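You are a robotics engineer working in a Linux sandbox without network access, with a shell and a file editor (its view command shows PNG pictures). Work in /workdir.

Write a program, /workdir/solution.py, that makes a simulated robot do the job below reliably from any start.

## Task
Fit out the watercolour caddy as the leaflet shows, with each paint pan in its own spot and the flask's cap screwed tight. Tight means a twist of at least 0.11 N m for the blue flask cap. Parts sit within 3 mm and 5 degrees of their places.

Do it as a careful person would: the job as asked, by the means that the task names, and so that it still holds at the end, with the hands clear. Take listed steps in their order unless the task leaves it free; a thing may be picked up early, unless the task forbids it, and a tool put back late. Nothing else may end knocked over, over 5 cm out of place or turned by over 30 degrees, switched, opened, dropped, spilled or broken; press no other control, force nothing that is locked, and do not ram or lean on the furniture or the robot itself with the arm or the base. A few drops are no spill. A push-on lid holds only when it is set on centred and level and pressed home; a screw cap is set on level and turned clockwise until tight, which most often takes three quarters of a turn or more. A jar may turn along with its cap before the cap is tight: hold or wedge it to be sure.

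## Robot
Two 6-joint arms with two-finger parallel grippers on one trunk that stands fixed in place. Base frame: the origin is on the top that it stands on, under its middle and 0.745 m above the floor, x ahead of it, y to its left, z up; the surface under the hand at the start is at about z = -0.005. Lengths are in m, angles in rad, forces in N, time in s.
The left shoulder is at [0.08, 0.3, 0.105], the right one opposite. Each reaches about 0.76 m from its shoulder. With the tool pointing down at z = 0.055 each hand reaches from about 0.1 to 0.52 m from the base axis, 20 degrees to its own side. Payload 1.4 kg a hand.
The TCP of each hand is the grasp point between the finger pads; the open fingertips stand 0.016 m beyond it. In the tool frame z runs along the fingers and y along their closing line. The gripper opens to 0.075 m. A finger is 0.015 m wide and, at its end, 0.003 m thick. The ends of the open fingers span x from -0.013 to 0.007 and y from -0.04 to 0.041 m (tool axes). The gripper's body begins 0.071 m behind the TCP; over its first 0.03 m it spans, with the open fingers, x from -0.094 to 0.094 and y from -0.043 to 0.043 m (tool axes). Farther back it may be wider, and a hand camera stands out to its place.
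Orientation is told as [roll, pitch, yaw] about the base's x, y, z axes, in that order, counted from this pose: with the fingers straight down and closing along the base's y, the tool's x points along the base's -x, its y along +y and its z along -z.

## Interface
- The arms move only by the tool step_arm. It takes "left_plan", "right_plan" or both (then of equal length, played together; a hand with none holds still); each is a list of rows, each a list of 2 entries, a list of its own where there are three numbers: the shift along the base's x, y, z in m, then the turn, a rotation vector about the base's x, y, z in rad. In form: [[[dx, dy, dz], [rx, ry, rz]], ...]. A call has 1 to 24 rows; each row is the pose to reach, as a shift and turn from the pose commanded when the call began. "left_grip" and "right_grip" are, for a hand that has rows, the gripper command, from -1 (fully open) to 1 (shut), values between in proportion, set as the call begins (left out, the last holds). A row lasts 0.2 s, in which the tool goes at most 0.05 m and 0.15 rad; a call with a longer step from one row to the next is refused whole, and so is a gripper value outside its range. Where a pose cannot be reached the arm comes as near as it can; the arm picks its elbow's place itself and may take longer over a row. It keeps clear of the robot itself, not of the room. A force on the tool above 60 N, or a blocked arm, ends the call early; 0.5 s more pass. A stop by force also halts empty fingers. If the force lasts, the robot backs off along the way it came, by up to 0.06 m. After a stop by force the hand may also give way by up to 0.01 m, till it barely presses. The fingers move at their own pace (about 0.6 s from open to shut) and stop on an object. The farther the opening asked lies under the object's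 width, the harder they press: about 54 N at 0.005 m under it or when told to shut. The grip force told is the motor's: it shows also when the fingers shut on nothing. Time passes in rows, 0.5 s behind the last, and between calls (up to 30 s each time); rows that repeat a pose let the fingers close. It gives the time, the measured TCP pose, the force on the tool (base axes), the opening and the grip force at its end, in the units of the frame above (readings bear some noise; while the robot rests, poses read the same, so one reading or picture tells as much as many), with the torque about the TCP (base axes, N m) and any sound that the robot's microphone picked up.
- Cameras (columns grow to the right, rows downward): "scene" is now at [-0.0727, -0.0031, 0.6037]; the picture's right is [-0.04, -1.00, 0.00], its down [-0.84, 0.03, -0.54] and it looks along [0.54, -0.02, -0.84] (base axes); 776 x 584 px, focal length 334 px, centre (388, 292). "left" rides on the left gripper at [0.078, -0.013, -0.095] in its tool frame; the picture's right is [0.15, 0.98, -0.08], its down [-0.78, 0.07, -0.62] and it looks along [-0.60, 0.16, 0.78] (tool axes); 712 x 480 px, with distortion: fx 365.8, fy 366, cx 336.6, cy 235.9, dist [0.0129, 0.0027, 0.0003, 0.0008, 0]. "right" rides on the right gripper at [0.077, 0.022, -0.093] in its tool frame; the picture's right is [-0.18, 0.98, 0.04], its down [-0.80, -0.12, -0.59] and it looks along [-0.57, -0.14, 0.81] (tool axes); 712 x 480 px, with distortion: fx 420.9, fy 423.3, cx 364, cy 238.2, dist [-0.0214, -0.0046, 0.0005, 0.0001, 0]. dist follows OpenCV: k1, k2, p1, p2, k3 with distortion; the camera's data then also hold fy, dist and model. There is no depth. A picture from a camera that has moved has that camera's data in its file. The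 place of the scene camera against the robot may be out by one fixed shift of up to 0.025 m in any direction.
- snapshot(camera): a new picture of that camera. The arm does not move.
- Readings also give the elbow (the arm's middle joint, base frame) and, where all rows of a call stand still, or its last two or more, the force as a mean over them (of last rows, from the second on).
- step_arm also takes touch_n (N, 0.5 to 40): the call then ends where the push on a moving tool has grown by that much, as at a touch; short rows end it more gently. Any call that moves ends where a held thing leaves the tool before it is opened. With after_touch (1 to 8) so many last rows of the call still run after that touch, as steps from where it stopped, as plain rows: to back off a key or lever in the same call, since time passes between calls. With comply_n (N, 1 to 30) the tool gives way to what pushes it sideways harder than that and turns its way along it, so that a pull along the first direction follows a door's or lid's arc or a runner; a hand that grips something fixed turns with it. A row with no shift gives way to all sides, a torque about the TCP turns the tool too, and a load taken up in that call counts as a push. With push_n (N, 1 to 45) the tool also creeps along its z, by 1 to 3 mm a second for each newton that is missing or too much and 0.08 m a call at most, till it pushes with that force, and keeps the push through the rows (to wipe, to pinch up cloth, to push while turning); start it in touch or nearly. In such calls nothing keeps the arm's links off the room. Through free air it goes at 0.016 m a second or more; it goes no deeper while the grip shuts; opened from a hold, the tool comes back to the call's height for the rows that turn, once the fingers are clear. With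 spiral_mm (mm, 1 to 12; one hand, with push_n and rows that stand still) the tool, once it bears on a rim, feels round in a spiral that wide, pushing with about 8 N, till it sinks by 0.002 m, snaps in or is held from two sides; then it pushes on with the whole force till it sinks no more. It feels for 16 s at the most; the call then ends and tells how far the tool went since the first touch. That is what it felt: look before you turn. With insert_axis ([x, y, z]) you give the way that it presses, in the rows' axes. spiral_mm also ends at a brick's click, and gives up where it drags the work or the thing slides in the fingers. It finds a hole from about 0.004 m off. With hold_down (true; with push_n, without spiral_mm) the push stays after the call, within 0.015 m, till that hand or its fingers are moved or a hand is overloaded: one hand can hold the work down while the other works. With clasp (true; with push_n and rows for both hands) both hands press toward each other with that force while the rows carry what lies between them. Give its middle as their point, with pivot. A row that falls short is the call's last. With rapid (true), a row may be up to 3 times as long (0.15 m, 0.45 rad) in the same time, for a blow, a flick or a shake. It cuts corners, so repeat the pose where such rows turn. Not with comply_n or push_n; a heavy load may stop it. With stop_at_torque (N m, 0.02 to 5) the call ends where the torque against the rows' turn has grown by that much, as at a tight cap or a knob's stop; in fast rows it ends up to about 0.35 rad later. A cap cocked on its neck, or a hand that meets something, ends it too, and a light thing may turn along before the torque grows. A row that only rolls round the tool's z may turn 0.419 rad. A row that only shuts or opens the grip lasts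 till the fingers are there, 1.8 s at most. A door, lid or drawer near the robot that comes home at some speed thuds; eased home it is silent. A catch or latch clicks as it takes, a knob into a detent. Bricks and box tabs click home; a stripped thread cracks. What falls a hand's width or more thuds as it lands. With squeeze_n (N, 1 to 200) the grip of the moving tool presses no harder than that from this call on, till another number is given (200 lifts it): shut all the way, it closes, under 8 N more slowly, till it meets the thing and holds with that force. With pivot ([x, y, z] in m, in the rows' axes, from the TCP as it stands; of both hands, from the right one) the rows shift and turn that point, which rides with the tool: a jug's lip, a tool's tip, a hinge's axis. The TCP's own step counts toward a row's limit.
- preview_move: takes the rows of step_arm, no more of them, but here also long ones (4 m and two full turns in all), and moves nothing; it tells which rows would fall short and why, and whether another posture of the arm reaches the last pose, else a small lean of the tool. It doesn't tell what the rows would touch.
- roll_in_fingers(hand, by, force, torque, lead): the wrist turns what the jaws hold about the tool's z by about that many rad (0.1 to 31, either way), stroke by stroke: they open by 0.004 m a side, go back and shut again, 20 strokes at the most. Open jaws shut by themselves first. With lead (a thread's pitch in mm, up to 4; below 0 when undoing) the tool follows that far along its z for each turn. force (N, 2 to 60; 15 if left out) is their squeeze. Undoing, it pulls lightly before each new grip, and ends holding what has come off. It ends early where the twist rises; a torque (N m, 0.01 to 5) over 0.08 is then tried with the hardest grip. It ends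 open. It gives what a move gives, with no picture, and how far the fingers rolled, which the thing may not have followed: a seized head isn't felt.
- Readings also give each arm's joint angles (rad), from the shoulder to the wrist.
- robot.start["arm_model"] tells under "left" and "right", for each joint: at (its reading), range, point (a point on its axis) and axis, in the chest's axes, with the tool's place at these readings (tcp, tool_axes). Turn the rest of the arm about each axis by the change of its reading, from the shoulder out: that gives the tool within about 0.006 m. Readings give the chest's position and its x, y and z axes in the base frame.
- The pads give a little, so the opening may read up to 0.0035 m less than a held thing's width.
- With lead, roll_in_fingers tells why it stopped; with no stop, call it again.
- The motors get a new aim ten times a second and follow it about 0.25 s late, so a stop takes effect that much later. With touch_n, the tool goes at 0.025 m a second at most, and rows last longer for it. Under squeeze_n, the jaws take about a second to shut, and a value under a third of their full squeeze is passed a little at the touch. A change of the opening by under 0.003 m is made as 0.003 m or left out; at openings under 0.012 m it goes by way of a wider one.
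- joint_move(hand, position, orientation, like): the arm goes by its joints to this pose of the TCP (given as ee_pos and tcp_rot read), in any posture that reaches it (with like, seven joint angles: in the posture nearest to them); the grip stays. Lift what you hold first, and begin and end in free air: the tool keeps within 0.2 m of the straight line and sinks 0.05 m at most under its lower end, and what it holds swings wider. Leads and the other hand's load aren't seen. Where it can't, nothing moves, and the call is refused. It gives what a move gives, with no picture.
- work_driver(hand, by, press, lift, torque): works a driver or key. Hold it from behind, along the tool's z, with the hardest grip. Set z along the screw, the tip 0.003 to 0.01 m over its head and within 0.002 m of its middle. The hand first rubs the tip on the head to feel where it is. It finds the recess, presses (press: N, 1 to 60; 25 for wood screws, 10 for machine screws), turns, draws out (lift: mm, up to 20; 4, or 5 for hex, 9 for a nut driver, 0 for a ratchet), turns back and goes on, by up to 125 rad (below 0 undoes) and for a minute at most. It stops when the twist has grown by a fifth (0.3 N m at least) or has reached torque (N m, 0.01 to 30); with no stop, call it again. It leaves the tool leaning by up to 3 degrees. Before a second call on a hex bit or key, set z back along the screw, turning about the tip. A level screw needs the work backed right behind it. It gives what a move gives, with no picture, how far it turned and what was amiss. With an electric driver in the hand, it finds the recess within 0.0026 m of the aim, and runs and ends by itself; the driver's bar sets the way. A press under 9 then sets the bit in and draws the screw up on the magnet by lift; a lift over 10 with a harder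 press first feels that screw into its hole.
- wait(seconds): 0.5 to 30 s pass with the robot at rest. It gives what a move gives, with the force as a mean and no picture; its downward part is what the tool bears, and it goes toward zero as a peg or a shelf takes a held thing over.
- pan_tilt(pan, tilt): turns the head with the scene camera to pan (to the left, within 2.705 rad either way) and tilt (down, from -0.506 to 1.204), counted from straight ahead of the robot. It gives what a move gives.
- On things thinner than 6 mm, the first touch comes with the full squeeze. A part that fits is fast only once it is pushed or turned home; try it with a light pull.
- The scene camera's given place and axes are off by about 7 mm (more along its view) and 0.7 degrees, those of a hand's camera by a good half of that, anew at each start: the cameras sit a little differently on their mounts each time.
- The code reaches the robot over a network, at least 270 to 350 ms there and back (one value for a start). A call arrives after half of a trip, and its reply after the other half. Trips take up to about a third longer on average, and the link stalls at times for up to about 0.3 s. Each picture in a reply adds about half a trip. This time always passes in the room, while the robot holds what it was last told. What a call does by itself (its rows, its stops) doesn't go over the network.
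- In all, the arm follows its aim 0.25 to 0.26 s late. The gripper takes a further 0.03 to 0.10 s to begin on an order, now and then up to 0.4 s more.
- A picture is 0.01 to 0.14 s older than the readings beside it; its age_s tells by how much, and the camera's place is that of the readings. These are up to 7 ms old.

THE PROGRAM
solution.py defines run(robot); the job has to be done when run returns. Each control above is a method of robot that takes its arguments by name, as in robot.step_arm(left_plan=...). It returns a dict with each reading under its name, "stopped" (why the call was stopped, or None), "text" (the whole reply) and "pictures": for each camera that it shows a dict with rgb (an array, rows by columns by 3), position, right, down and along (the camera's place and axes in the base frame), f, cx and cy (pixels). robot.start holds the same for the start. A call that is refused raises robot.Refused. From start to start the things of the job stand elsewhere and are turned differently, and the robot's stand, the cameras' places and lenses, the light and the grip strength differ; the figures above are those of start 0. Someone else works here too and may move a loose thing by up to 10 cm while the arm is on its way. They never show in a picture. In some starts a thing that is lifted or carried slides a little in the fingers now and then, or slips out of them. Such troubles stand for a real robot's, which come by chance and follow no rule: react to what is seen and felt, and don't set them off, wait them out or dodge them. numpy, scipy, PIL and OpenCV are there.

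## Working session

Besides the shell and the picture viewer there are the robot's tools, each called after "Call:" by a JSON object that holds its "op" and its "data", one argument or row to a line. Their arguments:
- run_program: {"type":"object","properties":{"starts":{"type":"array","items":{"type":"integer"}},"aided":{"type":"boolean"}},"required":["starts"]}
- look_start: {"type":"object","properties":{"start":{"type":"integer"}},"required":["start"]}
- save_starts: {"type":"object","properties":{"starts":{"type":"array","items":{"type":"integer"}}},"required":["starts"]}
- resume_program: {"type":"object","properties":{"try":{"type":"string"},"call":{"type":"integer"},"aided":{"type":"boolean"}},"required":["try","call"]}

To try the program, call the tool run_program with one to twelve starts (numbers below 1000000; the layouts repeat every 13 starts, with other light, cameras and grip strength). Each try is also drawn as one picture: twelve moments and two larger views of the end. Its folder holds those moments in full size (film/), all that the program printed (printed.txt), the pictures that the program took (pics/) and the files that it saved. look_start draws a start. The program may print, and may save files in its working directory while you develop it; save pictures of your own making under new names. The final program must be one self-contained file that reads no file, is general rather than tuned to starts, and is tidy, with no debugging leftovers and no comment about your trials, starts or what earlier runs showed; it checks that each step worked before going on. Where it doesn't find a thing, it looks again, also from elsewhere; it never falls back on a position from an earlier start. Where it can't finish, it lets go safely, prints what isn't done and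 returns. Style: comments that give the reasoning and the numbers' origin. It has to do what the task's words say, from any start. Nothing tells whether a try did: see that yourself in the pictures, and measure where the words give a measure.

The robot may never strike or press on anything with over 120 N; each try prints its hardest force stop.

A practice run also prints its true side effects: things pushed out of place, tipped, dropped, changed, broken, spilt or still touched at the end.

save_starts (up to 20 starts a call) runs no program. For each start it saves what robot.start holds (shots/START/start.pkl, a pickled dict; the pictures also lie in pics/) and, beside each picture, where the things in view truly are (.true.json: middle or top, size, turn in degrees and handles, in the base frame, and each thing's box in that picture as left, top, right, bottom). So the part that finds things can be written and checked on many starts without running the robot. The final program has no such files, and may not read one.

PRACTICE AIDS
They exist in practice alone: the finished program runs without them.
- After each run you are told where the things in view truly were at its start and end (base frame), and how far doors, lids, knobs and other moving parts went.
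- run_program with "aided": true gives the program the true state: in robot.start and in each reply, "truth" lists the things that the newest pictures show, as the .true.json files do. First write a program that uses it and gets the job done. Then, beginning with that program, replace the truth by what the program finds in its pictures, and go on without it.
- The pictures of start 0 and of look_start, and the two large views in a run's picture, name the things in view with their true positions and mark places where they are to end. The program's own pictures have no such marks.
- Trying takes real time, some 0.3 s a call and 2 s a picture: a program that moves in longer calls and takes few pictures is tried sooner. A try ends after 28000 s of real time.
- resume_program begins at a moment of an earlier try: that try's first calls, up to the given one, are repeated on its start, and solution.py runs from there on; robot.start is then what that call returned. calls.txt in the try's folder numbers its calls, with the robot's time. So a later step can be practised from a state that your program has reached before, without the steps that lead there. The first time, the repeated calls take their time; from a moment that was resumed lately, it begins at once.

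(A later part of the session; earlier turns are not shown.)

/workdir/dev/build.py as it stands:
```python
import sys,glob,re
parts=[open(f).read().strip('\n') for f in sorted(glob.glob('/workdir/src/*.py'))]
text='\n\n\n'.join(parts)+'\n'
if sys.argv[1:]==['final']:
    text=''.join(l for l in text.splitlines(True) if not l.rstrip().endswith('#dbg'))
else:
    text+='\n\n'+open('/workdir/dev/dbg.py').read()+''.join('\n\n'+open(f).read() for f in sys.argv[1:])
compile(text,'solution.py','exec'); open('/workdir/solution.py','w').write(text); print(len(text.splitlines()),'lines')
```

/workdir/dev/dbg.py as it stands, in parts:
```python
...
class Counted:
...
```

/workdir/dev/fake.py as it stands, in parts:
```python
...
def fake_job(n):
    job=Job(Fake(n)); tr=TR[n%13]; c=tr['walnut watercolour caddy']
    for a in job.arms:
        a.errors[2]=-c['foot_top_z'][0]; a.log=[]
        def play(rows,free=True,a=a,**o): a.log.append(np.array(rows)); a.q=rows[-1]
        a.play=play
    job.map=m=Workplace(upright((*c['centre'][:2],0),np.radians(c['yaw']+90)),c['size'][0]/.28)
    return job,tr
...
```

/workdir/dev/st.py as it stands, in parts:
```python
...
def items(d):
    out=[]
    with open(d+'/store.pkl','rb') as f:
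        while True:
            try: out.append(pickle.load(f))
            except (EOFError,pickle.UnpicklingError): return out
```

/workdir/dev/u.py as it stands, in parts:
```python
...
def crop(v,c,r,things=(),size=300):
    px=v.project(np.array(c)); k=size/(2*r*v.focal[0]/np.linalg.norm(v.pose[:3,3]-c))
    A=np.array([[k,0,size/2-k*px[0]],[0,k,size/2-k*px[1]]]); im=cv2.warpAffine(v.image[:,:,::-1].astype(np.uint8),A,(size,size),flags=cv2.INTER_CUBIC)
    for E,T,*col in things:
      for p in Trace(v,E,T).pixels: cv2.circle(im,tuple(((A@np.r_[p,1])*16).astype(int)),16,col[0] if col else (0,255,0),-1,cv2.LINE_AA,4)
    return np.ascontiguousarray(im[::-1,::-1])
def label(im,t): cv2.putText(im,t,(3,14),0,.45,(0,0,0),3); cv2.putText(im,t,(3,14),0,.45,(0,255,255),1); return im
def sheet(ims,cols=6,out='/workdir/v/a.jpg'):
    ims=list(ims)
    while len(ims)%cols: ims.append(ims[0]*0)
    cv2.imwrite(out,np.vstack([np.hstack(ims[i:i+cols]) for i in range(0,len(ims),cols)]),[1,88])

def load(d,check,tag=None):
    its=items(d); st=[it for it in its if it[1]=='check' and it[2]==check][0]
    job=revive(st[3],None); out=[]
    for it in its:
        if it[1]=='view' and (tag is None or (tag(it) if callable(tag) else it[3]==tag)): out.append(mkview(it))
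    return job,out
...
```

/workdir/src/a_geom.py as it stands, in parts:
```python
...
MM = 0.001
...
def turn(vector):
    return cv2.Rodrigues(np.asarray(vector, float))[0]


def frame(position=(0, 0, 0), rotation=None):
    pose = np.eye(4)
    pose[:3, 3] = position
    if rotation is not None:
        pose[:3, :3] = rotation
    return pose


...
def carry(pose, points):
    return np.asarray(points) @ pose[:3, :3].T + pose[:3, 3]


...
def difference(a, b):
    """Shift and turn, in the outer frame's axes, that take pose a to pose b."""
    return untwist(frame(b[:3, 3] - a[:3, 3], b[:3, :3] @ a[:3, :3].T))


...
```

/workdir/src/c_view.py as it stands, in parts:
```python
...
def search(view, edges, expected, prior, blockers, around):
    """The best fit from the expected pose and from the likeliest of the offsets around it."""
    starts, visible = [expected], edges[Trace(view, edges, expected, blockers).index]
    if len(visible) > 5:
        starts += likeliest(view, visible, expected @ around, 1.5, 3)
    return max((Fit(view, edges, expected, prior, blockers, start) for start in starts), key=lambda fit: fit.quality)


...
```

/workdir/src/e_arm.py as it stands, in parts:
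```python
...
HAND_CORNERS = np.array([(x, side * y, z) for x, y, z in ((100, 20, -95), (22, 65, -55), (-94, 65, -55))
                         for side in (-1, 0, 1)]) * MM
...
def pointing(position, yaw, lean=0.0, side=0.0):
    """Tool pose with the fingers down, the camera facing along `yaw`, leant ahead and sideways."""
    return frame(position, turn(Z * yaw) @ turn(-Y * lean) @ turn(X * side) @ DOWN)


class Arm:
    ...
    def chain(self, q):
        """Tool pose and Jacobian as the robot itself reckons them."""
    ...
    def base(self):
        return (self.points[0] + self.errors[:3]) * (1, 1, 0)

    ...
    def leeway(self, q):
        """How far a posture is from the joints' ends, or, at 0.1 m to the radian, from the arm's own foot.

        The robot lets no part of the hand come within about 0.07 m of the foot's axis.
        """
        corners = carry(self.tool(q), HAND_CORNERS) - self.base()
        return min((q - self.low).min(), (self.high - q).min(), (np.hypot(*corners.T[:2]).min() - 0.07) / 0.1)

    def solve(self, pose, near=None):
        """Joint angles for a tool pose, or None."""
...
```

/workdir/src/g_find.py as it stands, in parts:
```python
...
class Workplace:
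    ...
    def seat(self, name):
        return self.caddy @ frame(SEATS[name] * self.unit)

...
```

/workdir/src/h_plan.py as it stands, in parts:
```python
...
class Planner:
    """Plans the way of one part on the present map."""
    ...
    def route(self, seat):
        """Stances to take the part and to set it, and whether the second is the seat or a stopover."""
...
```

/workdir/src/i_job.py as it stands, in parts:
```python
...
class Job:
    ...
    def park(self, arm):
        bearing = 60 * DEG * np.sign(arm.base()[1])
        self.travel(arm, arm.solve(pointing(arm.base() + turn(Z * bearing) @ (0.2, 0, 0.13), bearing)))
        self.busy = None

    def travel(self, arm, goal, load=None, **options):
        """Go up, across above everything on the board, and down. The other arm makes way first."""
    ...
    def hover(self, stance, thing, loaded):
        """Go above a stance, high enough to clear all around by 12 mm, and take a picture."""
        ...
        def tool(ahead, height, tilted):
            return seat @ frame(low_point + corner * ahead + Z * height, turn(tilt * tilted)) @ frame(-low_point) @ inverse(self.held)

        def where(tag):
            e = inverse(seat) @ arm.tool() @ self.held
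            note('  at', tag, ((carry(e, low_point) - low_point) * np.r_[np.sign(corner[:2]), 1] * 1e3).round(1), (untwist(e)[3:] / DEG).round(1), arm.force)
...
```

View /workdir/runs/010_start52/film.png

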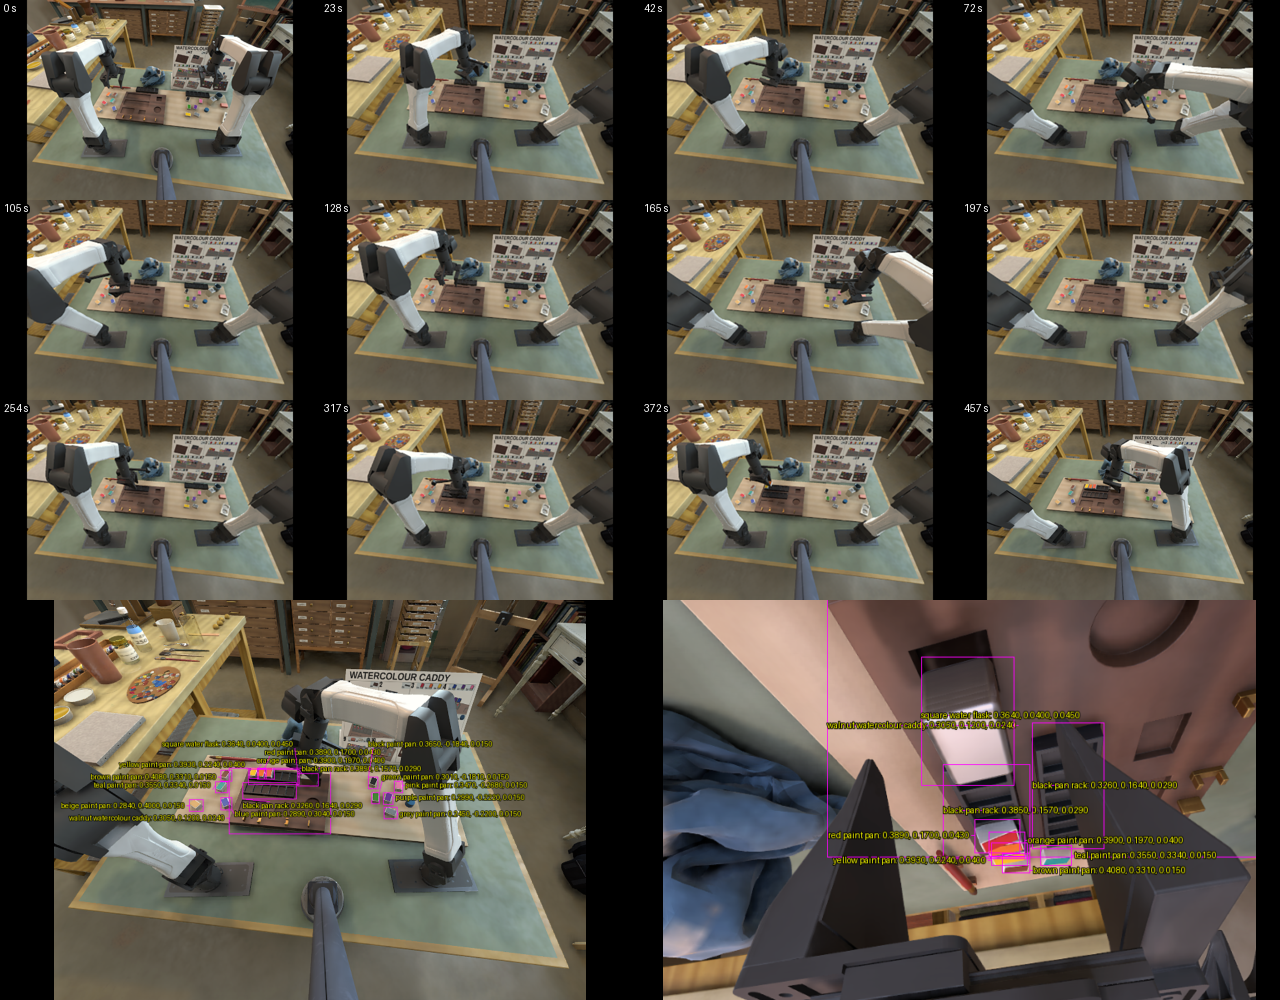

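```bash
cd /workdir && awk '/CHECKPOINT orange/{f=1} f' runs/010_start52/notes.txt | cut -c1-200 | head -70; cat runs/010_start52/printed.txt | head; cat dev/st.py; python3 - <<'E'
import pickle
T=pickle.load(open('/workdir/dev/truth.pkl','rb'))
for k,v in T[0].items(): print(k,v)
E
```

```text
[195] CHECKPOINT orange pan cpu 45 t 385
[195] ROUTE red pan left True 0.403 0.788 0 0.033
[197] play left 26 True [-0.   7.8 -6.9  3.7 -1.6  4.1] [ 0.8 -0.2 -0.7 -2.6  4.1  4.1] [0.6 0.5 0.9] w 75.0
[198] track red pan 0.88 1.0 [-0.5 -0.6  0.2 -0.   0.4 -0.3]
[198] track teal pan 0.865 0.95 [ 0.4 -1.2  0.3  3.4 -0.5  0.3]
[199] play left 3 True [-2.6  4.7  3.7 -3.6 -3.2 -1.8] [-0.7  0.2 -2.3 -4.1  4.   0.8] [-0.9 -1.   0. ] w 51.0
[200] play left 2 True [-1.6  5.9 -5.3  3.6  4.2  0.9] [ 0.1  1.2 -0.3  3.2  5.   2.5] [-1.   0.4 -0.2] w 43.9
[201] play left 2 True [ 0.2  3.9 -1.3 -0.6  0.8 -0.5] [ 0.3  0.2 -0.8  0.4  2.2 -0.6] [1.1 0.2 0. ] w 43.9
[202] play left 3 False [ 0.4  1.  -1.3  3.1  0.8 -0.8] [-0.3 -0.   0.1  0.2  2.9 -1.2] [-0.1 -0.2  0.9] w 43.9
[203] grip left w 32.3 [-0.5 -0.3  1.4] [ 0.05  0.02 -0.05]
[203] stray [-1.4  0.  -2.6 -0.  -3.6  0. ] gap 0.006 cost 0.406 dw -0.7
[205] play left 26 True [  0.6   1.7  -0.8   4.  -10.9   4.5] [-1.  -1.8  0.1 -9.5  7.2  3.9] [-1.2  0.6 -0.7] w 32.3
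[206] held red pan 0.772 0.618 [-1.2 -0.1  0.5 -3.4 78.4  4.6]
[206] caddy 0.814 411 [-0.2 -0.2  0.3 -2.8 -4.6  0.6]
[207] play left 3 True [-2.4 -2.6  0.3  2.7 -4.3 -4.5] [-0.7  0.3  1.  -4.4  1.2 -1.9] [-0.7 -0.6  0.4] w 32.3
[208] play left 2 True [-1.1  0.4  0.3 -1.3  4.   0.5] [ 0.5  1.  -0.4  3.8 -1.4  1.3] [ 0.6 -0.5  0.7] w 32.3
[209] play left 2 True [0.  0.5 0.4 1.5 0.6 0.7] [-0.4  0.2 -0.3  1.2  2.2  0.7] [-1.2  1.3  0. ] w 32.3
[209]   at ready [-2.5 -1.8 10.9] [-5.2  3.6  0. ] [-1.2  1.3  0. ]
[210] held red pan 0.754 0.618 [-0.4 -0.   0.4 -1.9 11.3  2. ]
[210] caddy 0.801 430 [-0.2 -0.2  1.  -2.6 -5.7 -0.5]
[210]   at seen [-2.4 -1.4  9.5] [-5.9  3.8 -0. ] [-1.2  1.3  0. ]
[211] play left 3 False [-0.4 -0.3  0.   0.5  4.5  0.5] [ 0.1  0.9 -0.1  4.5 -0.7  0.7] [0.4 0.5 0.2] w 32.3
[211]   at down [-2.  -1.   3.2] [-5.   3.5  0. ] [0.4 0.5 0.2]
[212] play left 3 False [ 1.9  1.7 -4.8  7.5  2.4  0.2] [-0.6 -0.2  0.5  3.3  3.7 -1.8] [-0.7  0.6  0. ] w 32.3
[212]   at drag [1.9 2.3 3.7] [-5.1  3.7 -0.1] [-0.7  0.6  0. ]
[213] play left 6 False [-5.3 -5.5 -1.6 -2.3  1.6 -0.5] [ 1.9  1.8  2.3 -0.9 -9.4  4.8] [ 1.4 -0.1  1.9] w 32.3
[213]   at level [2.9 3.  5.1] [ 0.  -0.5  0.3] [ 1.4 -0.1  1.9]
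[214] play left 4 False [ -7.6 -11.7 -14.2  10.9   1.4  -0.8] [  3.    2.3   7.5  -2.4 -14.6   6.8] [0.1 0.9 6.7] w 32.3
[214]   at press [3.  2.7 4.7] [-0.1 -0.8  0.4] [0.1 0.9 6.7]
[215] grip left w 41.3 [ 0.1 -1.1  1.9] [ 0.02  0.05 -0.01]
[215]   at open [1.  1.2 0.5] [ 0.2 -0.1  0.3] [ 0.1 -1.1  1.9]
[216] play left 4 True [-2.   7.4 -0.7 -1.2  0.  -1. ] [ 0.5  0.6 -2.3  1.4  5.3  1. ] [-1.2  1.3 -0.9] w 41.3
[217] grip left w 75.0 [ 0.2  0.3 -0.9] [ 0.   -0.03  0.  ]
[218] caddy 0.718 533 [ 0.4  0.3  0.6 -3.6 -6.3 -1. ]
[218] SEATED red pan 0.629 1.0 [  1.8   2.2   0.8   6.5 -17.7 121.3] [([0.007, 0.042], 0), ([0.031, 0.054], 13)]
[218] CHECKPOINT red pan cpu 45 t 422
[218] ROUTE flask right True 0.982 1.377 0.625 0.035
[219] play left 18 True [ -1.3  -0.4   0.7 -13.8  -3.    2.1] [ 1.8  2.5 -0.6 10.1 -9.3  3.4] [ 0.6  0.5 -0.2] w 75.0
[220] play right 19 True [ 0.2  3.3 -3.1  0.9  1.  -0.4] [ 0.6 -0.2 -0.1 -1.   1.2  0.4] [ 0.1 -0.8  0.8] w 74.8
[221] track flask 0.72 1.0 [ -1.7   0.4   1.5   1.7 -12.   -2.3]
[222] play right 2 True [-3.1  2.5  0.5  1.5 -4.1 -3.1] [-0.5 -0.2 -0.8  3.8  3.7  0.8] [ 0.8 -0.1  0.1] w 58.9
[223] play right 5 False [-0.7 -0.8 -2.6  5.  -2.7  4.3] [-0.4  0.5  0.8  3.7  1.7 -4.3] [ 0.3 -0.1  1.3] w 46.9
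[224] grip right w 34.8 [-0.4 -0.5  0.6] [0.02 0.03 0.03]
[224] stray [-0.3 -0.   0.4  0.  -0.9 -0. ] gap 0.006 cost 0.985 dw -0.2
[225] play right 19 True [-0.1 16.5 -6.   7.3 -6.2 -2.9] [-1.   0.3 -5.4 -8.6 15.8  4. ] [ 0.9  0.2 -0.6] w 34.8
[226] held flask 0.646 0.673 [ -1.5   0.3   1.5  -8.8 -10.   -2.2]
[226] caddy 0.602 391 [ 0.5 -0.5  0.2  1.2 -3.9 -1.5]
[227] play right 4 True [-2.1  1.9 -6.   5.5 -0.7 -0.1] [ 0.6 -0.6  0.7 -0.5  1.4 -1.9] [-2.1 -0.5 -1.3] w 34.8
[228] play right 2 True [-0.3  1.8  3.8 -3.7  4.3  2.9] [ 0.5 -0.6 -1.7 -4.4 -1.2 -3.6] [-0.3 -0.6 -0.2] w 34.7
[229] play right 2 True [-0.8  2.1  4.  -1.5 -6.1 -5.2] [-0.7  0.  -1.9  1.1  6.5  5.1] [ 0.5  0.  -1.1] w 34.7
[229]   at ready [-1.9 -3.1 14.4] [3.6 3.3 0.3] [ 0.5  0.  -1.1]
[230] held flask 0.64 0.663 [ 0.7 -0.  -0.7 -1.2  6.7 -5.7]
[230] caddy 0.813 275 [-0.3  0.9 -0.2  3.2 -4.2  3.9]
[230]   at seen [-4.2 -3.1 15.3] [3.7 3.7 0.4] [ 0.5  0.  -1.1]
[231] play right 3 False [ -0.3   4.4 -13.   12.6  -3.3   1.4] [-0.5  0.2  1.5 -0.6  5.3 -1.3] [0.4 0.4 1.8] w 34.8
[231]   at down [-1.9 -2.7  9.7] [ 3.6  3.3 -0.1] [0.4 0.4 1.8]
[232] play right 4 False [-0.4 -8.8  7.9 13.7 -0.9  1.1] [-3.4 -3.5  1.9 -8.4  9.5 -1.4] [-2.1 -1.3 -0.2] w 34.8
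[232]   at drag [-1.8 -0.9 10. ] [ 3.8  3.8 -0.1] [-2.1 -1.3 -0.2]
[233] play right 5 False [  0.7 -11.3   1.   14.    0.    1.3] [-2.5 -2.2  4.3 -2.5  2.7 -0.6] [1.6 0.4 2.3] w 34.8
[233]   at level [-1.5 -1.4 12.1] [ 0.1  0.2 -0. ] [1.6 0.4 2.3]
[234] play right 5 False [  0.8 -25.2 -18.7  32.3  -0.1   2.6] [-1.9 -1.3 14.9  8.5 -7.2 -1.7] [0.3 0.9 9.3] w 34.7
[234]   at press [-1.  -1.3 12.3] [-0.4 -0.5 -0.1] [0.3 0.9 9.3]
[235] grip right w 42.8 [ 0.  -0.7  0.9] [0.04 0.03 0.01]
[235]   at open [-0.7 -0.5  1.5] [ 0.  -0.2 -0.2] [ 0.  -0.7  0.9]
[236] play right 4 True [-0.   2.5 -2.6 -0.2 -0.  -1. ] [ 0.5  0.5 -0.3  0.2 -0.5  1. ] [ 0.8 -0.1 -0.2] w 42.8
[237] grip right w 74.7 [ 0.2 -0.7  0.5] [ 0.02  0.02 -0.02]
[238] caddy 0.644 599 [-0.3  0.3  0.2  4.6 -2.4 -0.2]
[238] SEATED flask 0.415 1.0 [-1.1  3.6 -1.5 -0.9 -1.5 -6.6] [([0.007, 0.042], 0), ([0.027, 0.062], 90)]
[238] CHECKPOINT flask cpu 46 t 457
import pickle,glob,sys,numpy as np
np.set_printoptions(precision=2,suppress=True,linewidth=220)
def items(d):
    out=[]
    with open(d+'/store.pkl','rb') as f:
        while True:
            try: out.append(pickle.load(f))
            except (EOFError,pickle.UnpicklingError): return out
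walnut watercolour caddy {'name': 'walnut watercolour caddy', 'centre': [0.305, 0.12, 0.024], 'size': [0.289, 0.217, 0.035], 'yaw': -97.0, 'tilt': 0, 'foot_top_z': [0.007, 0.042]}
black pan rackTrue {'name': 'black pan rack', 'centre': [0.453, 0.102, 0.015], 'size': [0.165, 0.041, 0.016], 'yaw': 83.0, 'tilt': 0, 'foot_top_z': [0.007, 0.023]}
black pan rackFalse {'name': 'black pan rack', 'centre': [0.409, -0.26, 0.015], 'size': [0.165, 0.041, 0.016], 'yaw': 83.0, 'tilt': 0, 'foot_top_z': [0.007, 0.023]}
yellow paint pan {'name': 'yellow paint pan', 'centre': [0.245, -0.165, 0.015], 'size': [0.022, 0.033, 0.016], 'yaw': -11.0, 'tilt': 0, 'foot_top_z': [0.007, 0.023]}
orange paint pan {'name': 'orange paint pan', 'centre': [0.41, 0.376, 0.015], 'size': [0.022, 0.033, 0.016], 'yaw': 71.0, 'tilt': 0, 'foot_top_z': [0.007, 0.023]}
red paint pan {'name': 'red paint pan', 'centre': [0.336, 0.383, 0.015], 'size': [0.022, 0.033, 0.016], 'yaw': 143.0, 'tilt': 0, 'foot_top_z': [0.007, 0.023]}
pink paint pan {'name': 'pink paint pan', 'centre': [0.347, -0.268, 0.015], 'size': [0.022, 0.033, 0.016], 'yaw': -104.0, 'tilt': 0, 'foot_top_z': [0.007, 0.023]}
purple paint pan {'name': 'purple paint pan', 'centre': [0.299, -0.222, 0.015], 'size': [0.022, 0.033, 0.016], 'yaw': 65.0, 'tilt': 0, 'foot_top_z': [0.007, 0.023]}
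blue paint pan {'name': 'blue paint pan', 'centre': [0.289, 0.304, 0.015], 'size': [0.022, 0.033, 0.016], 'yaw': -61.0, 'tilt': 0, 'foot_top_z': [0.007, 0.023]}
teal paint pan {'name': 'teal paint pan', 'centre': [0.355, 0.334, 0.015], 'size': [0.022, 0.033, 0.016], 'yaw': 69.0, 'tilt': 0, 'foot_top_z': [0.007, 0.023]}
green paint pan {'name': 'green paint pan', 'centre': [0.301, -0.181, 0.015], 'size': [0.022, 0.033, 0.016], 'yaw': -101.0, 'tilt': 0, 'foot_top_z': [0.007, 0.023]}
beige paint pan {'name': 'beige paint pan', 'centre': [0.284, 0.4, 0.015], 'size': [0.022, 0.033, 0.016], 'yaw': -34.0, 'tilt': 0, 'foot_top_z': [0.007, 0.023]}
brown paint pan {'name': 'brown paint pan', 'centre': [0.407, 0.331, 0.015], 'size': [0.022, 0.033, 0.016], 'yaw': -109.0, 'tilt': 0, 'foot_top_z': [0.007, 0.023]}
grey paint pan {'name': 'grey paint pan', 'centre': [0.245, -0.22, 0.015], 'size': [0.022, 0.033, 0.016], 'yaw': -29.0, 'tilt': 0, 'foot_top_z': [0.007, 0.023]}
black paint pan {'name': 'black paint pan', 'centre': [0.365, -0.184, 0.015], 'size': [0.022, 0.033, 0.016], 'yaw': 65.0, 'tilt': 0, 'foot_top_z': [0.007, 0.023]}
square water flask {'name': 'square water flask', 'centre': [0.337, -0.334, 0.04], 'size': [0.035, 0.035, 0.066], 'yaw': -154.0, 'tilt': 0, 'foot_top_z': [0.007, 0.073]}
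```

```bash
cd /workdir && tail -8 runs/010_start55/notes.txt | cut -c1-600; tail -3 runs/010_start55/calls.txt | cut -c1-1500; grep -h TEXT runs/*/notes.txt | sed 's/^\[[0-9]*\] //' | sed 's/[0-9.-]\+/N/g' | sort | uniq -c | sort -rn | cut -c1-300 | head -20
```

```text
[209] play left 4 True [-1.  -3.9 13.6 -7.2  4.   0. ] [-2.   1.2 -2.4  4.2  2.   1.2] [-0.5 -0.1 -0.5] w 40.3
[210] grip left w 75.0 [-0.2  0.3 -1.3] [-0.03 -0.01  0.  ]
[211] caddy 0.813 686 [ 0.4  0.5 -1.   3.6 -5.6 -0.8]
[211] SEATED orange pan 0.845 0.987 [-0.5 -0.2  0.8 -7.1 -4.2  9.9] [([0.001, 0.035], 0), ([0.025, 0.041], 0)]
[211] CHECKPOINT orange pan cpu 42 t 438
[211] ROUTE red pan left False 1.612 1.31 0.625 0.021
[213] TEXT left hand out of reach, approached as far as the arm can: row 17 (row 17: the arm would meet the robot's body; short by 0.016 m and 0.0 rad)
[213] STOP left None
211 438.8 s snapshot
212 444.3 s step_arm
213 448.6 s step_arm
      1 TEXT right hand out of reach, approached as far as the arm can: row N (row N: the arm would meet the robot's body; short by N m and N rad)
      1 TEXT left hand out of reach, approached as far as the arm can: row N (row N: the arm would meet the robot's body; short by N m and N rad)
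```

```bash
cd /workdir && cat > dev/t21.py <<'E'
from u import *
import u; u.note=lambda *a: None
job,_=load('runs/010_start55','orange pan','none'); m=job.map
th=[t for t in m.things if t.name=='red pan'][0]
take,put,final=Planner(m,job.arms,th).route(m.seat('red pan'))
a=take.arm
def play(rows,free=True,**o):
    for q in rows:
        c=carry(a.tool(q),HAND_CORNERS)-a.base(); r=np.hypot(*c.T[:2]); cr=carry(a.chain(q)[0],HAND_CORNERS)-a.points[0]
        print(q.round(2),'lee %.2f'%a.leeway(q),(r*1e3).round(0),c[r.argmin()].round(3), (np.hypot(*cr.T[:2]).min()*1e3).round(0))
    raise SystemExit
a.play=play; print(a.errors.round(3))
job.hover(take,th,False)
E
python3 dev/t21.py | head -50; grep -l "would meet" runs/*/notes.txt runs/*/printed.txt; cat dev/e2.py | head -50
```

```text
[ 0.03 -0.01 -0.   -0.02 -0.   -0.    0.03 -0.05 -0.06 -0.    0.01  0.02  0.07  0.02 -0.   -0.   -0.   -0.  ]
[ 0.13 -0.09  2.04  1.12  1.43 -1.28] lee 0.39 [233. 252. 272. 178. 243. 308. 219. 274. 333.] [0.18 0.01 0.14] 182.0
[ 0.13 -0.1   2.    1.16  1.43 -1.28] lee 0.34 [233. 252. 271. 178. 242. 307. 218. 274. 333.] [0.18 0.01 0.15] 182.0
[ 0.09 -0.09  1.99  1.16  1.44 -1.21] lee 0.34 [225. 244. 264. 175. 240. 304. 225. 278. 335.] [0.17 0.01 0.15] 180.0
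[ 0.05 -0.08  1.98  1.17  1.45 -1.13] lee 0.34 [216. 235. 255. 173. 236. 300. 232. 283. 338.] [0.17 0.01 0.15] 178.0
[ 0.01 -0.07  1.98  1.17  1.46 -1.05] lee 0.34 [206. 226. 246. 172. 233. 296. 240. 287. 341.] [0.17 0.01 0.15] 177.0
[-0.03 -0.06  1.97  1.17  1.47 -0.97] lee 0.34 [197. 217. 237. 171. 230. 292. 248. 292. 343.] [0.17 0.01 0.15] 177.0
[-0.07 -0.06  1.96  1.17  1.48 -0.9 ] lee 0.34 [188. 208. 228. 171. 228. 288. 255. 296. 345.] [0.17 0.02 0.15] 177.0
[-0.11 -0.05  1.96  1.17  1.49 -0.82] lee 0.34 [179. 199. 219. 172. 225. 283. 263. 300. 346.] [0.17 0.02 0.15] 178.0
[-0.15 -0.04  1.95  1.17  1.5  -0.74] lee 0.33 [171. 190. 209. 174. 223. 278. 270. 304. 347.] [0.14 0.1  0.18] 169.0
[-0.2  -0.03  1.94  1.17  1.52 -0.66] lee 0.33 [163. 181. 200. 176. 221. 273. 278. 308. 348.] [0.13 0.1  0.19] 162.0
[-0.24 -0.02  1.93  1.17  1.53 -0.59] lee 0.33 [155. 173. 191. 179. 219. 268. 285. 312. 349.] [0.12 0.1  0.19] 155.0
[-0.28 -0.01  1.93  1.17  1.54 -0.51] lee 0.33 [149. 165. 183. 183. 217. 263. 293. 315. 349.] [0.12 0.09 0.19] 149.0
[-0.32 -0.    1.92  1.18  1.55 -0.43] lee 0.33 [143. 158. 174. 187. 216. 258. 300. 319. 349.] [0.11 0.09 0.19] 144.0
[-0.36  0.    1.91  1.18  1.56 -0.35] lee 0.33 [139. 152. 167. 192. 215. 253. 307. 322. 348.] [0.11 0.08 0.19] 140.0
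[-0.4   0.01  1.91  1.18  1.57 -0.27] lee 0.33 [136. 147. 159. 198. 215. 248. 314. 324. 347.] [0.11 0.08 0.19] 138.0
[-0.45  0.02  1.9   1.18  1.58 -0.2 ] lee 0.33 [134. 143. 153. 204. 215. 243. 320. 327. 346.] [0.11 0.07 0.19] 138.0
[-0.49  0.03  1.89  1.18  1.6  -0.12] lee 0.33 [135. 140. 148. 211. 215. 238. 327. 329. 345.] [0.12 0.07 0.19] 139.0
[-0.53  0.04  1.89  1.18  1.61 -0.04] lee 0.33 [136. 139. 144. 218. 216. 233. 333. 332. 343.] [0.12 0.07 0.19] 142.0
[-0.57  0.05  1.88  1.18  1.62  0.04] lee 0.32 [140. 140. 142. 225. 217. 229. 339. 333. 341.] [0.11 0.08 0.19] 144.0
[-0.58  0.05  1.88  1.18  1.62  0.06] lee 0.32 [141. 140. 141. 227. 218. 227. 340. 334. 340.] [0.12 0.08 0.19] 145.0
[-0.63  0.01  1.91  1.19  1.61  0.13] lee 0.31 [136. 131. 129. 225. 208. 211. 334. 324. 326.] [0.1  0.08 0.2 ] 133.0
[-0.67 -0.02  1.94  1.2   1.59  0.21] lee 0.30 [132. 124. 119. 222. 199. 196. 328. 313. 311.] [0.09 0.07 0.2 ] 124.0
[-0.71 -0.06  1.97  1.21  1.58  0.28] lee 0.29 [130. 119. 110. 220. 190. 180. 322. 302. 296.] [0.09 0.06 0.2 ] 117.0
[-0.76 -0.09  2.    1.22  1.56  0.36] lee 0.28 [130. 116. 104. 218. 182. 165. 315. 291. 281.] [0.09 0.05 0.2 ] 112.0
[-0.8  -0.13  2.03  1.23  1.55  0.43] lee 0.27 [132. 115. 101. 216. 175. 151. 308. 280. 265.] [0.09 0.04 0.2 ] 109.0
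[-0.85 -0.17  2.06  1.24  1.54  0.51] lee 0.26 [135. 117. 100. 215. 168. 137. 300. 268. 250.] [0.09 0.03 0.21] 108.0
[-0.89 -0.2   2.09  1.25  1.52  0.58] lee 0.25 [138. 119. 101. 213. 162. 124. 292. 257. 234.] [0.1  0.03 0.21] 110.0
[-0.93 -0.24  2.12  1.26  1.51  0.66] lee 0.24 [143. 123. 104. 212. 157. 112. 284. 245. 219.] [0.1  0.02 0.21] 113.0
[-0.98 -0.27  2.15  1.27  1.49  0.73] lee 0.23 [148. 128. 108. 211. 152. 101. 275. 233. 203.] [0.06 0.08 0.16] 107.0
[-1.02 -0.31  2.18  1.28  1.48  0.81] lee 0.22 [153. 134. 114. 209. 148.  92. 266. 220. 187.] [0.06 0.07 0.16] 98.0
[-1.07 -0.34  2.21  1.29  1.46  0.88] lee 0.14 [159. 139. 120. 208. 145.  84. 256. 208. 171.] [0.06 0.06 0.16] 90.0
[-1.11 -0.38  2.24  1.3   1.45  0.96] lee 0.08 [164. 145. 127. 206. 142.  78. 247. 196. 156.] [0.06 0.05 0.16] 84.0
[-1.16 -0.42  2.27  1.31  1.44  1.03] lee 0.04 [169. 151. 133. 204. 139.  74. 237. 183. 140.] [0.06 0.04 0.16] 80.0
[-1.2  -0.45  2.3   1.32  1.42  1.11] lee 0.03 [174. 156. 140. 202. 137.  73. 226. 171. 125.] [0.06 0.04 0.16] 78.0
[-1.24 -0.49  2.33  1.33  1.41  1.18] lee 0.03 [178. 162. 146. 199. 135.  73. 216. 158. 109.] [0.07 0.03 0.16] 78.0
[-1.29 -0.52  2.36  1.34  1.39  1.26] lee 0.05 [182. 166. 152. 197. 134.  75. 205. 146.  94.] [0.07 0.03 0.16] 80.0
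[-1.33 -0.56  2.39  1.35  1.38  1.33] lee 0.08 [185. 171. 157. 194. 133.  78. 195. 134.  80.] [0.07 0.02 0.16] 82.0
[-1.33 -0.54  2.5   1.22  1.38  1.33] lee 0.09 [186. 171. 157. 195. 134.  79. 196. 135.  81.] [0.07 0.02 0.13] 83.0
[-1.33 -0.53  2.55  1.17  1.38  1.33] lee 0.08 [186. 171. 157. 194. 133.  78. 195. 134.  81.] [0.07 0.02 0.12] 83.0
[-1.33 -0.53  2.56  1.15  1.38  1.33] lee 0.08 [185. 171. 157. 194. 133.  78. 195. 134.  80.] [0.07 0.02 0.11] 82.0
[-1.33 -0.53  2.56  1.15  1.38  1.33] lee 0.08 [185. 171. 157. 194. 133.  78. 195. 134.  80.] [0.07 0.02 0.11] 82.0
runs/007_start27/notes.txt
runs/008_start28/notes.txt
runs/008_start30/notes.txt
runs/008_start33/notes.txt
runs/010_start55/notes.txt
def run(robot):
    R=Rec(robot); HL=Hand(R,'left'); HR=Hand(R,'right')
    def q_of(H): return H.k.ik(H.cmd,np.array(H.last[H.h+'_joint angles'])[J])[0]
    def jgo(H,G,**kw):
        q0=q_of(H); q1,ok=H.k.ik(G,q0)
        if not ok: return False
        for n in range(2,80):
            Ts=[H.k.fk(q0+(q1-q0)*i/n) for i in range(n+1)]
            if all(np.linalg.norm(a[:3,3]-b[:3,3])<0.045 and np.linalg.norm(vr(a[:3,:3]@b[:3,:3].T))<0.14 for a,b in zip(Ts,Ts[1:])): break
        Ts=Ts[1:]
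        for i in range(0,len(Ts),24): H.rows(Ts[i:i+24],**kw)
        return True
    tr=robot.start['truth']; tr=tr['things'] if isinstance(tr,dict) else tr
    cad=[t for t in tr if 'caddy' in t['name']][0]; c=np.array(cad['centre']); a=np.radians(cad['yaw']+90)
    jgo(HL,tool([0.12,0.55,0.13],1.2)); jgo(HR,tool([0.12,-0.55,0.13],-1.2))
    R.pan_tilt(pan=float(np.arctan2(c[1]-0.14,0.4)),tilt=1.0)
    R.snapshot(camera='scene')
    rng=np.random.default_rng(1)
    Rz=rv([0,0,a])
    def P(x,y,z): return np.r_[(c+Rz@np.array([x,y,0]))[:2],z]
    for x,y,z,yaw in [(0.0,-0.5,0.13,0),(0.1,-0.48,0.13,0),(0.02,-0.32,0.13,0),(0.12,-0.33,0.13,0),(0.05,-0.4,0.12,0.8),(0.05,-0.25,0.12,1.3),(0.1,-0.45,0.12,-0.8),(0.0,-0.3,0.11,-0.5)]:
        for lean in [0,-0.1,-0.2,-0.3]:
            if jgo(HR,tool(P(x,y,z),yaw+a,lean)): R.snapshot(camera='right'); break
    jgo(HR,tool([0.12,-0.55,0.13],-1.2))
    for x,y,z,yaw in [(0.0,0.22,0.13,0),(0.12,0.22,0.13,0),(0.2,0.2,0.11,0),(0.18,0.0,0.11,0)]:
        for lean in [0,-0.1,-0.2,-0.3]:
            if jgo(HL,tool(P(x,y,z),yaw+a,lean)): R.snapshot(camera='left'); break
    n=0; yaws=np.r_[np.linspace(0.8,-2.2,16),np.linspace(-2.0,0.5,14)]
    while n<len(yaws):
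        yaw=yaws[n]
        look=P(rng.uniform(-.07,.06),rng.uniform(-.1,.1),0)
        p=look+0.03*np.array([np.cos(yaw),np.sin(yaw),0]); p[2]=rng.uniform(0.085,0.14)
        if jgo(HL,tool(p,yaw,rng.uniform(-.15,.35),rng.uniform(-.2,.2)),left_grip=float(rng.choice([-1,-0.4,0.1,0.6,1]))):
            R.snapshot(camera='left'); n+=1
    R.save(); print('done')
```

```bash
cd /workdir && cat > dev/x4.py <<'E'
def run(robot):
    import re
    job = Job(Counted(robot)); rng = np.random.default_rng(0); out = []
    for arm in job.arms: job.park(arm)
    for arm in job.arms:
        s = np.sign(arm.base()[1])
        job.travel(arm, arm.solve(pointing(arm.base() + (0.26, 0, 0.12), 0)))
        arm.leeway = lambda q, arm=arm: min((q - arm.low).min(), (arm.high - q).min())
        n = 0
        while n < 250:
            b = rng.uniform(-1.5, 1.5); q = arm.solve(pointing(arm.base() + turn(Z * b) @ (rng.uniform(.08, .17), 0, rng.uniform(.02, .14)), b + rng.uniform(-2, 2), rng.uniform(-.5, .5)))
            if q is None: continue
            n += 1; Q = np.linspace(arm.q, q, 45)[[5, 10, 15, 20] + list(range(25, 45))]
            try: r = robot.preview_move(**{arm.side + '_plan': [difference(arm.aim, arm.chain(q)[0]).reshape(2, 3).tolist() for q in Q]})
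            except robot.Refused as e: print(e); continue
            out.append((arm.side, Q, r['text']))
        del arm.leeway
        job.park(arm)
    pickle.dump(out, open('prev.pkl', 'wb'))
E
python3 dev/build.py dev/x4.py
```

```text
1402 lines
```

Call:
{"op": "run_program", "data": {
  "starts": [55],
  "aided": true
}}

```text
start 55: the program ran to its end; ended at 207 s after 506 calls; force stops 0; side effects: none; picture: runs/011_start55/film.png
truly, at the start (base frame, m): walnut watercolour caddy middle [0.253, 0.187, 0.018], turned -84.0 degrees; black pan rack middle [0.398, 0.205, 0.009], turned 92.0 degrees; black pan rack middle [0.427, -0.146, 0.009], turned -90.0 degrees; yellow paint pan middle [0.376, -0.152, 0.009], turned -105.0 degrees; orange paint pan middle [0.369, -0.1, 0.009], turned -97.0 degrees; pink paint pan middle [0.327, -0.141, 0.009], turned 31.0 degrees; purple paint pan middle [0.312, 0.453, 0.009], turned -176.0 degrees; blue paint pan middle [0.265, -0.155, 0.009], turned 44.0 degrees; teal paint pan middle [0.331, 0.362, 0.009], turned -95.0 degrees; beige paint pan middle [0.316, -0.083, 0.009], turned 137.0 degrees; brown paint pan middle [0.177, 0.446, 0.009], turned 61.0 degrees; grey paint pan middle [0.271, 0.366, 0.009], turned 78.0 degrees; black paint pan middle [0.255, -0.087, 0.009], turned 81.0 degrees; square water flask middle [0.368, -0.215, 0.033], turned 70.0 degrees; small rinsing cup middle [0.462, -0.28, 0.02], turned 60.0 degrees; twin mixing dish middle [0.26, -0.305, 0.01], turned 21.0 degrees
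truly, at the end (base frame, m): walnut watercolour caddy middle [0.253, 0.187, 0.018], turned -84.0 degrees; black pan rack middle [0.398, 0.205, 0.009], turned 92.0 degrees; black pan rack middle [0.427, -0.146, 0.009], turned -90.0 degrees; yellow paint pan middle [0.376, -0.152, 0.009], turned -105.0 degrees; orange paint pan middle [0.369, -0.1, 0.009], turned -97.0 degrees; red paint pan middle [0.174, 0.377, 0.009], turned -120.0 degrees; pink paint pan middle [0.327, -0.141, 0.009], turned 31.0 degrees; purple paint pan middle [0.312, 0.453, 0.009], turned -176.0 degrees; blue paint pan middle [0.265, -0.155, 0.009], turned 44.0 degrees; teal paint pan middle [0.331, 0.362, 0.009], turned -95.0 degrees; green paint pan middle [0.259, 0.417, 0.009], turned -17.0 degrees; beige paint pan middle [0.316, -0.083, 0.009], turned 137.0 degrees; brown paint pan middle [0.177, 0.446, 0.009], turned 61.0 degrees; grey paint pan middle [0.271, 0.366, 0.009], turned 78.0 degrees; black paint pan middle [0.255, -0.087, 0.009], turned 81.0 degrees; square water flask middle [0.368, -0.215, 0.033], turned 70.0 degrees
```

```bash
cd /workdir && cat > dev/t22.py <<'E'
from fake import *
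import re,collections
out=pickle.load(open('runs/011_start55/prev.pkl','rb'))
print(collections.Counter(re.sub(r'[-0-9.]+','N',t)[:160] for _,_,t in out).most_common(8))
job,tr=fake_job(3)
for side,Q,t in out:
    a=job.arms[side=='right']
    if 'meet' in t:
        r=int(re.search(r'rows? (\d+)',t).group(1)); q=Q[r-1]; cr=carry(a.chain(q)[0],HAND_CORNERS)-a.points[0]*(1,1,0); d=np.hypot(*cr.T[:2])
        print(side[0],r,q.round(2),d.argmin(),(d.min()*1e3).round(),(cr[d.argmin(),2]*1e3).round())
E
python3 dev/t22.py | cut -c1-900| head -60
```

```text
[('every row is in reach', 339), ("left hand would fall short: row N (row N: the arm would meet the robot's body; short by N m and N rad; no clear posture reaches the last pose from here; it does", 13), ("right hand would fall short: row N, N, N, N, N, N (row N: the arm would meet the robot's body; short by N m and N rad; no clear posture reaches the last pose fr", 12), ("right hand would fall short: row N (row N: the arm would meet the robot's body; short by N m and N rad; no clear posture reaches the last pose from here; it doe", 11), ("left hand would fall short: row N, N, N, N, N, N, N (row N: the arm would meet the robot's body; short by N m and N rad; no clear posture reaches the last pose ", 10), ("left hand would fall short: row N, N (row N: the arm would meet the robot's body; short by N m and N rad; no clear posture reaches the last pose from here; it d", 8), ("right hand would
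l 23 [ 0.14 -0.24  2.45  1.11  1.54  0.17] 2 22.0 147.0
l 24 [-1.29 -0.89  2.33  1.39  1.45 -0.38] 0 46.0 177.0
l 23 [ 1.19 -0.17  2.42  1.1   1.49  0.34] 2 50.0 147.0
l 24 [ 0.38 -0.58  2.39  1.43  1.83  1.94] 8 60.0 159.0
l 24 [ 0.2  -0.63  2.25  1.51  1.58  1.15] 5 44.0 180.0
l 18 [-0.97 -0.62  2.49  1.11  1.68  0.54] 2 51.0 135.0
l 22 [ 0.77 -0.63  2.31  1.4   1.51 -0.91] 3 34.0 160.0
l 19 [-0.27 -0.37  2.43  0.85  1.57  0.  ] 1 62.0 115.0
l 13 [-1.08 -0.47  2.39  1.31  1.31 -1.45] 3 67.0 123.0
l 20 [-0.24 -0.92  2.32  1.27  1.54 -0.06] 1 22.0 171.0
l 19 [ 0.39 -0.42  2.31  1.31  1.58 -0.15] 0 11.0 189.0
l 22 [-1.29 -0.4   2.5   0.98  1.61  0.66] 5 81.0 86.0
l 17 [-0.33 -0.46  2.37  1.39  1.8  -0.78] 3 42.0 152.0
l 16 [ 0.85 -0.79  2.35  1.24  1.33 -0.49] 0 32.0 162.0
l 17 [ 0.55 -0.31  2.45  1.15  1.27  0.91] 5 76.0 114.0
l 24 [ 0.01 -0.61  2.52  1.12  1.68  0.86] 5 49.0 101.0
l 18 [-0.61 -0.39  2.34  1.25  1.57  0.04] 1 19.0 178.0
l 23 [-1.05 -0.62  2.41  1.28  1.73  1.16] 5 49.0 131.0
l 24 [ 1.05 -0.14  2.36  1.02  1.59 -0.21] 0 58.0 136.0
l 24 [-1.22 -0.63  2.25  1.47  1.5  -1.06] 3 36.0 174.0
l 23 [ 0.18 -0.63  2.27  1.45  1.51 -1.02] 3 35.0 170.0
l 23 [ 0.02 -0.6   2.48  1.14  1.41 -0.98] 3 54.0 109.0
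l 18 [-0.99 -0.78  2.5   1.19  1.7   0.49] 2 42.0 137.0
l 9 [-0.21 -0.56  2.34  1.13  1.57  0.02] 1 25.0 162.0
l 20 [ 1.41 -0.25  2.31  1.42  1.77 -0.45] 3 54.0 149.0
l 23 [ 1.02 -0.56  2.57  1.13  1.64 -1.48] 6 84.0 91.0
l 24 [ 0.87 -0.66  2.41  1.29  1.31 -1.24] 3 49.0 130.0
l 23 [ 0.28 -0.6   2.47  1.17  1.45 -0.92] 3 51.0 113.0
l 22 [ 0.66 -0.02  2.36  1.18  1.3   0.57] 5 81.0 102.0
l 24 [-0.5  -0.56  2.58  0.88  1.64  0.31] 2 30.0 100.0
l 12 [ 0.21 -0.37  2.33  1.09  1.55 -0.17] 0 43.0 156.0
l 22 [ 1.05 -0.83  2.31  1.29  1.49 -0.22] 0 20.0 176.0
l 12 [-0.61 -0.3   2.36  1.13  1.6  -0.35] 0 50.0 159.0
l 24 [ 1.43 -0.64  2.55  0.94  1.66  0.31] 2 26.0 110.0
l 19 [ 0.77 -0.61  2.37  1.33  1.7   1.09] 5 45.0 142.0
l 23 [-0.85 -0.58  2.29  1.42  1.57 -0.26] 0 24.0 204.0
l 24 [-1.91 -0.2   2.43  1.05  1.38  0.93] 5 90.0 95.0
l 21 [ 1.39 -0.19  2.49  1.03  1.82 -0.85] 3 77.0 87.0
l 18 [-1.27 -0.56  2.49  1.04  1.67  0.51] 2 50.0 127.0
l 11 [ 0.16 -0.73  2.32  1.2   1.44 -0.25] 0 7.0 169.0
l 22 [-0.36 -0.57  2.48  1.17  1.7   1.09] 5 55.0 110.0
l 15 [ 0.21 -0.49  2.44  1.22  1.5   0.83] 5 50.0 121.0
l 17 [-0.7  -0.67  2.31  1.42  1.36 -1.04] 3 31.0 160.0
l 23 [-1.13 -0.68  2.32  1.19  1.51 -0.19] 0 10.0 170.0
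l 22 [ 0.22 -0.6   2.41  1.3   1.56 -0.56] 3 45.0 135.0
l 21 [ 1.31 -0.71  2.49  1.19  1.69  0.61] 5 50.0 118.0
l 24 [-0.68 -0.55  2.3   1.38  1.57 -0.26] 0 21.0 199.0
l 18 [-0.76 -0.54  2.51  1.16  1.59  1.29] 5 70.0 104.0
l 22 [-0.43 -0.69  2.38  1.33  1.74  0.96] 5 35.0 144.0
l 20 [-0.75 -0.71  2.57  1.07  1.76  0.69] 5 56.0 95.0
l 23 [-0.12 -0.67  2.39  1.41  1.51 -1.57] 6 72.0 152.0
l 18 [-0.45 -0.49  2.38  1.31  1.64 -0.68] 3 43.0 138.0
l 17 [-0.27 -0.45  2.43  1.25  1.74 -0.89] 3 54.0 127.0
l 19 [ 1.8  -0.26  2.31  1.42  1.76 -0.44] 3 55.0 150.0
l 15 [-1.13 -0.57  2.45  1.28  1.7   1.37] 5 62.0 121.0
l 13 [ 0.22 -0.42  2.36  1.13  1.57  0.05] 1 29.0 158.0
l 24 [ 0.36 -0.52  2.36  1.34  1.53  0.81] 5 43.0 145.0
l 11 [ 1.02 -0.48  2.36  1.14  1.5  -0.41] 0 45.0 158.0
l 18 [-0.65 -0.54  2.39  1.3   1.55  0.85] 5 43.0 137.0
```

```bash
cd /workdir && cat > dev/t22.py <<'E'
from fake import *
import re
from scipy.optimize import minimize
out=pickle.load(open('runs/011_start55/prev.pkl','rb'))
job,tr=fake_job(3); P=[];L=[];QQ=[]
for side,Q,t in out:
    a=job.arms[side=='right']
    r=int(re.search(r'rows? (\d+)',t).group(1)) if 'short' in t else 25
    for i in range(max(0,r-4),min(r,24)):
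        if i==r-1 and 'meet' not in t: continue
        P.append(frame(-a.points[0]*(1,1,0))@a.chain(Q[i])[0]); L.append(i==r-1); QQ.append(Q[i])
P=np.array(P);L=np.array(L); print(len(L),L.sum())
def d(u):
    top=u[0]; o=[]
    for x,z,r in u[1:].reshape(-1,3):
        c=P[:,:3,:3]@np.array([x,0,z])+P[:,:3,3]; o.append(np.sqrt(c[:,0]**2+c[:,1]**2+np.maximum(c[:,2]-top,0)**2)-r)
    return np.min(o,0)
for u0 in ([.1,0,-.05,.11],[.1,0,-.05,.11,.07,-.09,.06],[.1,0,0,.1,0,-.08,.11],[.1,0,0,.1,0,-.08,.11,.07,-.09,.06]):
    r=minimize(lambda u: np.logaddexp(0,d(u)*np.where(L,1,-1)/.002).sum(),u0,method='Powell'); D=d(r.x)
    print(r.x.round(3),r.fun,np.sort(D[L])[-8:],np.sort(D[~L])[:8])
print(np.array(QQ)[L][np.argsort(D[L])[-6:]])
a=job.arms[0]; P=np.array([frame(-a.points[0]*(1,1,0))@a.chain(np.array(q))[0] for q in ([-1.33,-0.56,2.39,1.35,1.38,1.33],[-1.33,-0.53,2.56,1.15,1.38,1.33])]); print(d(r.x))
E
python3 dev/t22.py | cut -c1-400| head -60
```

```text
1661 161
[ 0.07 -0.02 -0.06  0.14] 1271.2395855884538 [0.04 0.04 0.04 0.04 0.04 0.04 0.05 0.05] [-0.02 -0.02 -0.02 -0.02 -0.02 -0.02 -0.02 -0.02]
[ 0.07 -0.03 -0.04  0.14  0.12 -0.04  0.04] 804.2639254189614 [0.03 0.03 0.03 0.03 0.03 0.03 0.03 0.03] [-0.01 -0.01 -0.01 -0.01 -0.01 -0.01 -0.01 -0.01]
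[ 0.07 -0.03 -0.04  0.14  0.12 -0.04  0.04] 804.210258479697 [0.03 0.03 0.03 0.03 0.03 0.03 0.03 0.04] [-0.01 -0.01 -0.01 -0.01 -0.01 -0.01 -0.01 -0.01]
[ 0.07 16.07 -0.01  6.42 -0.03 -0.04  0.14  0.12 -0.04  0.04] 804.3138797745899 [0.03 0.03 0.03 0.03 0.03 0.03 0.03 0.04] [-0.01 -0.01 -0.01 -0.01 -0.01 -0.01 -0.01 -0.01]
[[-0.92 -0.33  2.39  1.11  1.59 -0.42]
 [-0.61 -0.3   2.36  1.13  1.6  -0.35]
 [ 0.64 -0.39  2.41  0.97  1.51 -0.4 ]
 [ 1.49 -0.15  2.32  1.18  1.74 -0.47]
 [-1.91 -0.2   2.43  1.05  1.38  0.93]
 [ 0.2  -0.68  2.44  1.04  1.34 -0.58]]
[ 0.   -0.01]
```

```bash
cd /workdir && cat >> dev/t22.py <<'E'
print('---')
P=[]; 
for side,Q,t in out:
    a=job.arms[side=='right']
    r=int(re.search(r'rows? (\d+)',t).group(1)) if 'short' in t else 25
    for i in range(max(0,r-4),min(r,24)):
        if i==r-1 and 'meet' not in t: continue
        P.append(frame(-a.points[0]*(1,1,0))@a.chain(Q[i])[0])
P=np.array(P)
for name,C in dict(old=HAND_CORNERS,dense=np.array([(x,s*y,z) for x,y,z in((100,20,-95),(60,40,-75),(22,65,-55),(-36,65,-55),(-94,65,-55)) for s in(-1,0,1)])*MM,
   wide=np.array([(x,s*y,z) for x,y,z in((100,20,-95),(22,65,-55),(-36,65,-55),(-94,65,-55)) for s in(-1,0,1)])*MM).items():
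    c=C@P[:,:3,:3].transpose(0,2,1)+P[:,None,:3,3]
    for top in (1,.12,.1,.07):
        D=np.sqrt(c[...,0]**2+c[...,1]**2+np.maximum(c[...,2]-top,0)**2).min(1)*1e3
        print(name,top,np.percentile(D[L],[0,10,50,90,97,100]).round(),np.percentile(D[~L],[0,3,10]).round())
E
python3 dev/t22.py | cut -c1-400| tail -12
```

```text
old 1 [ 1. 20. 45. 70. 83. 90.] [ 2. 13. 28.]
old 0.12 [24. 41. 55. 77. 85. 94.] [23. 38. 53.]
old 0.1 [ 28.  50.  67.  84.  90. 101.] [31. 50. 61.]
old 0.07 [ 43.  65.  88. 106. 115. 118.] [47. 66. 79.]
dense 1 [ 1. 19. 43. 62. 80. 90.] [ 2. 12. 23.]
dense 0.12 [18. 37. 53. 69. 82. 90.] [17. 34. 50.]
dense 0.1 [28. 46. 66. 79. 88. 99.] [30. 44. 59.]
dense 0.07 [ 43.  64.  86. 103. 111. 118.] [47. 65. 76.]
wide 1 [ 1. 20. 45. 62. 81. 90.] [ 2. 13. 28.]
wide 0.12 [24. 41. 55. 73. 83. 94.] [23. 38. 53.]
wide 0.1 [ 28.  50.  66.  83.  90. 101.] [31. 50. 61.]
wide 0.07 [ 43.  65.  87. 104. 115. 118.] [47. 66. 78.]
```

```bash
cd /workdir && cat > dev/t23.py <<'E'
from u import *
import u; u.note=lambda *a: None
ims=[]
for d,ck in (('runs/010_start52','flask'),('runs/010_start55','orange pan')):
    job,V=load(d,ck,lambda it: it[3].startswith('insert') and 'rack' not in it[3])
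    for v in V[1::2]:
        ims.append(label(crop(v,carry(v.tool,(0,0,.016)),.04,size=500),v.tag))
sheet(ims,3)
E
python3 dev/t23.py | head
```

```text
(no output)
```

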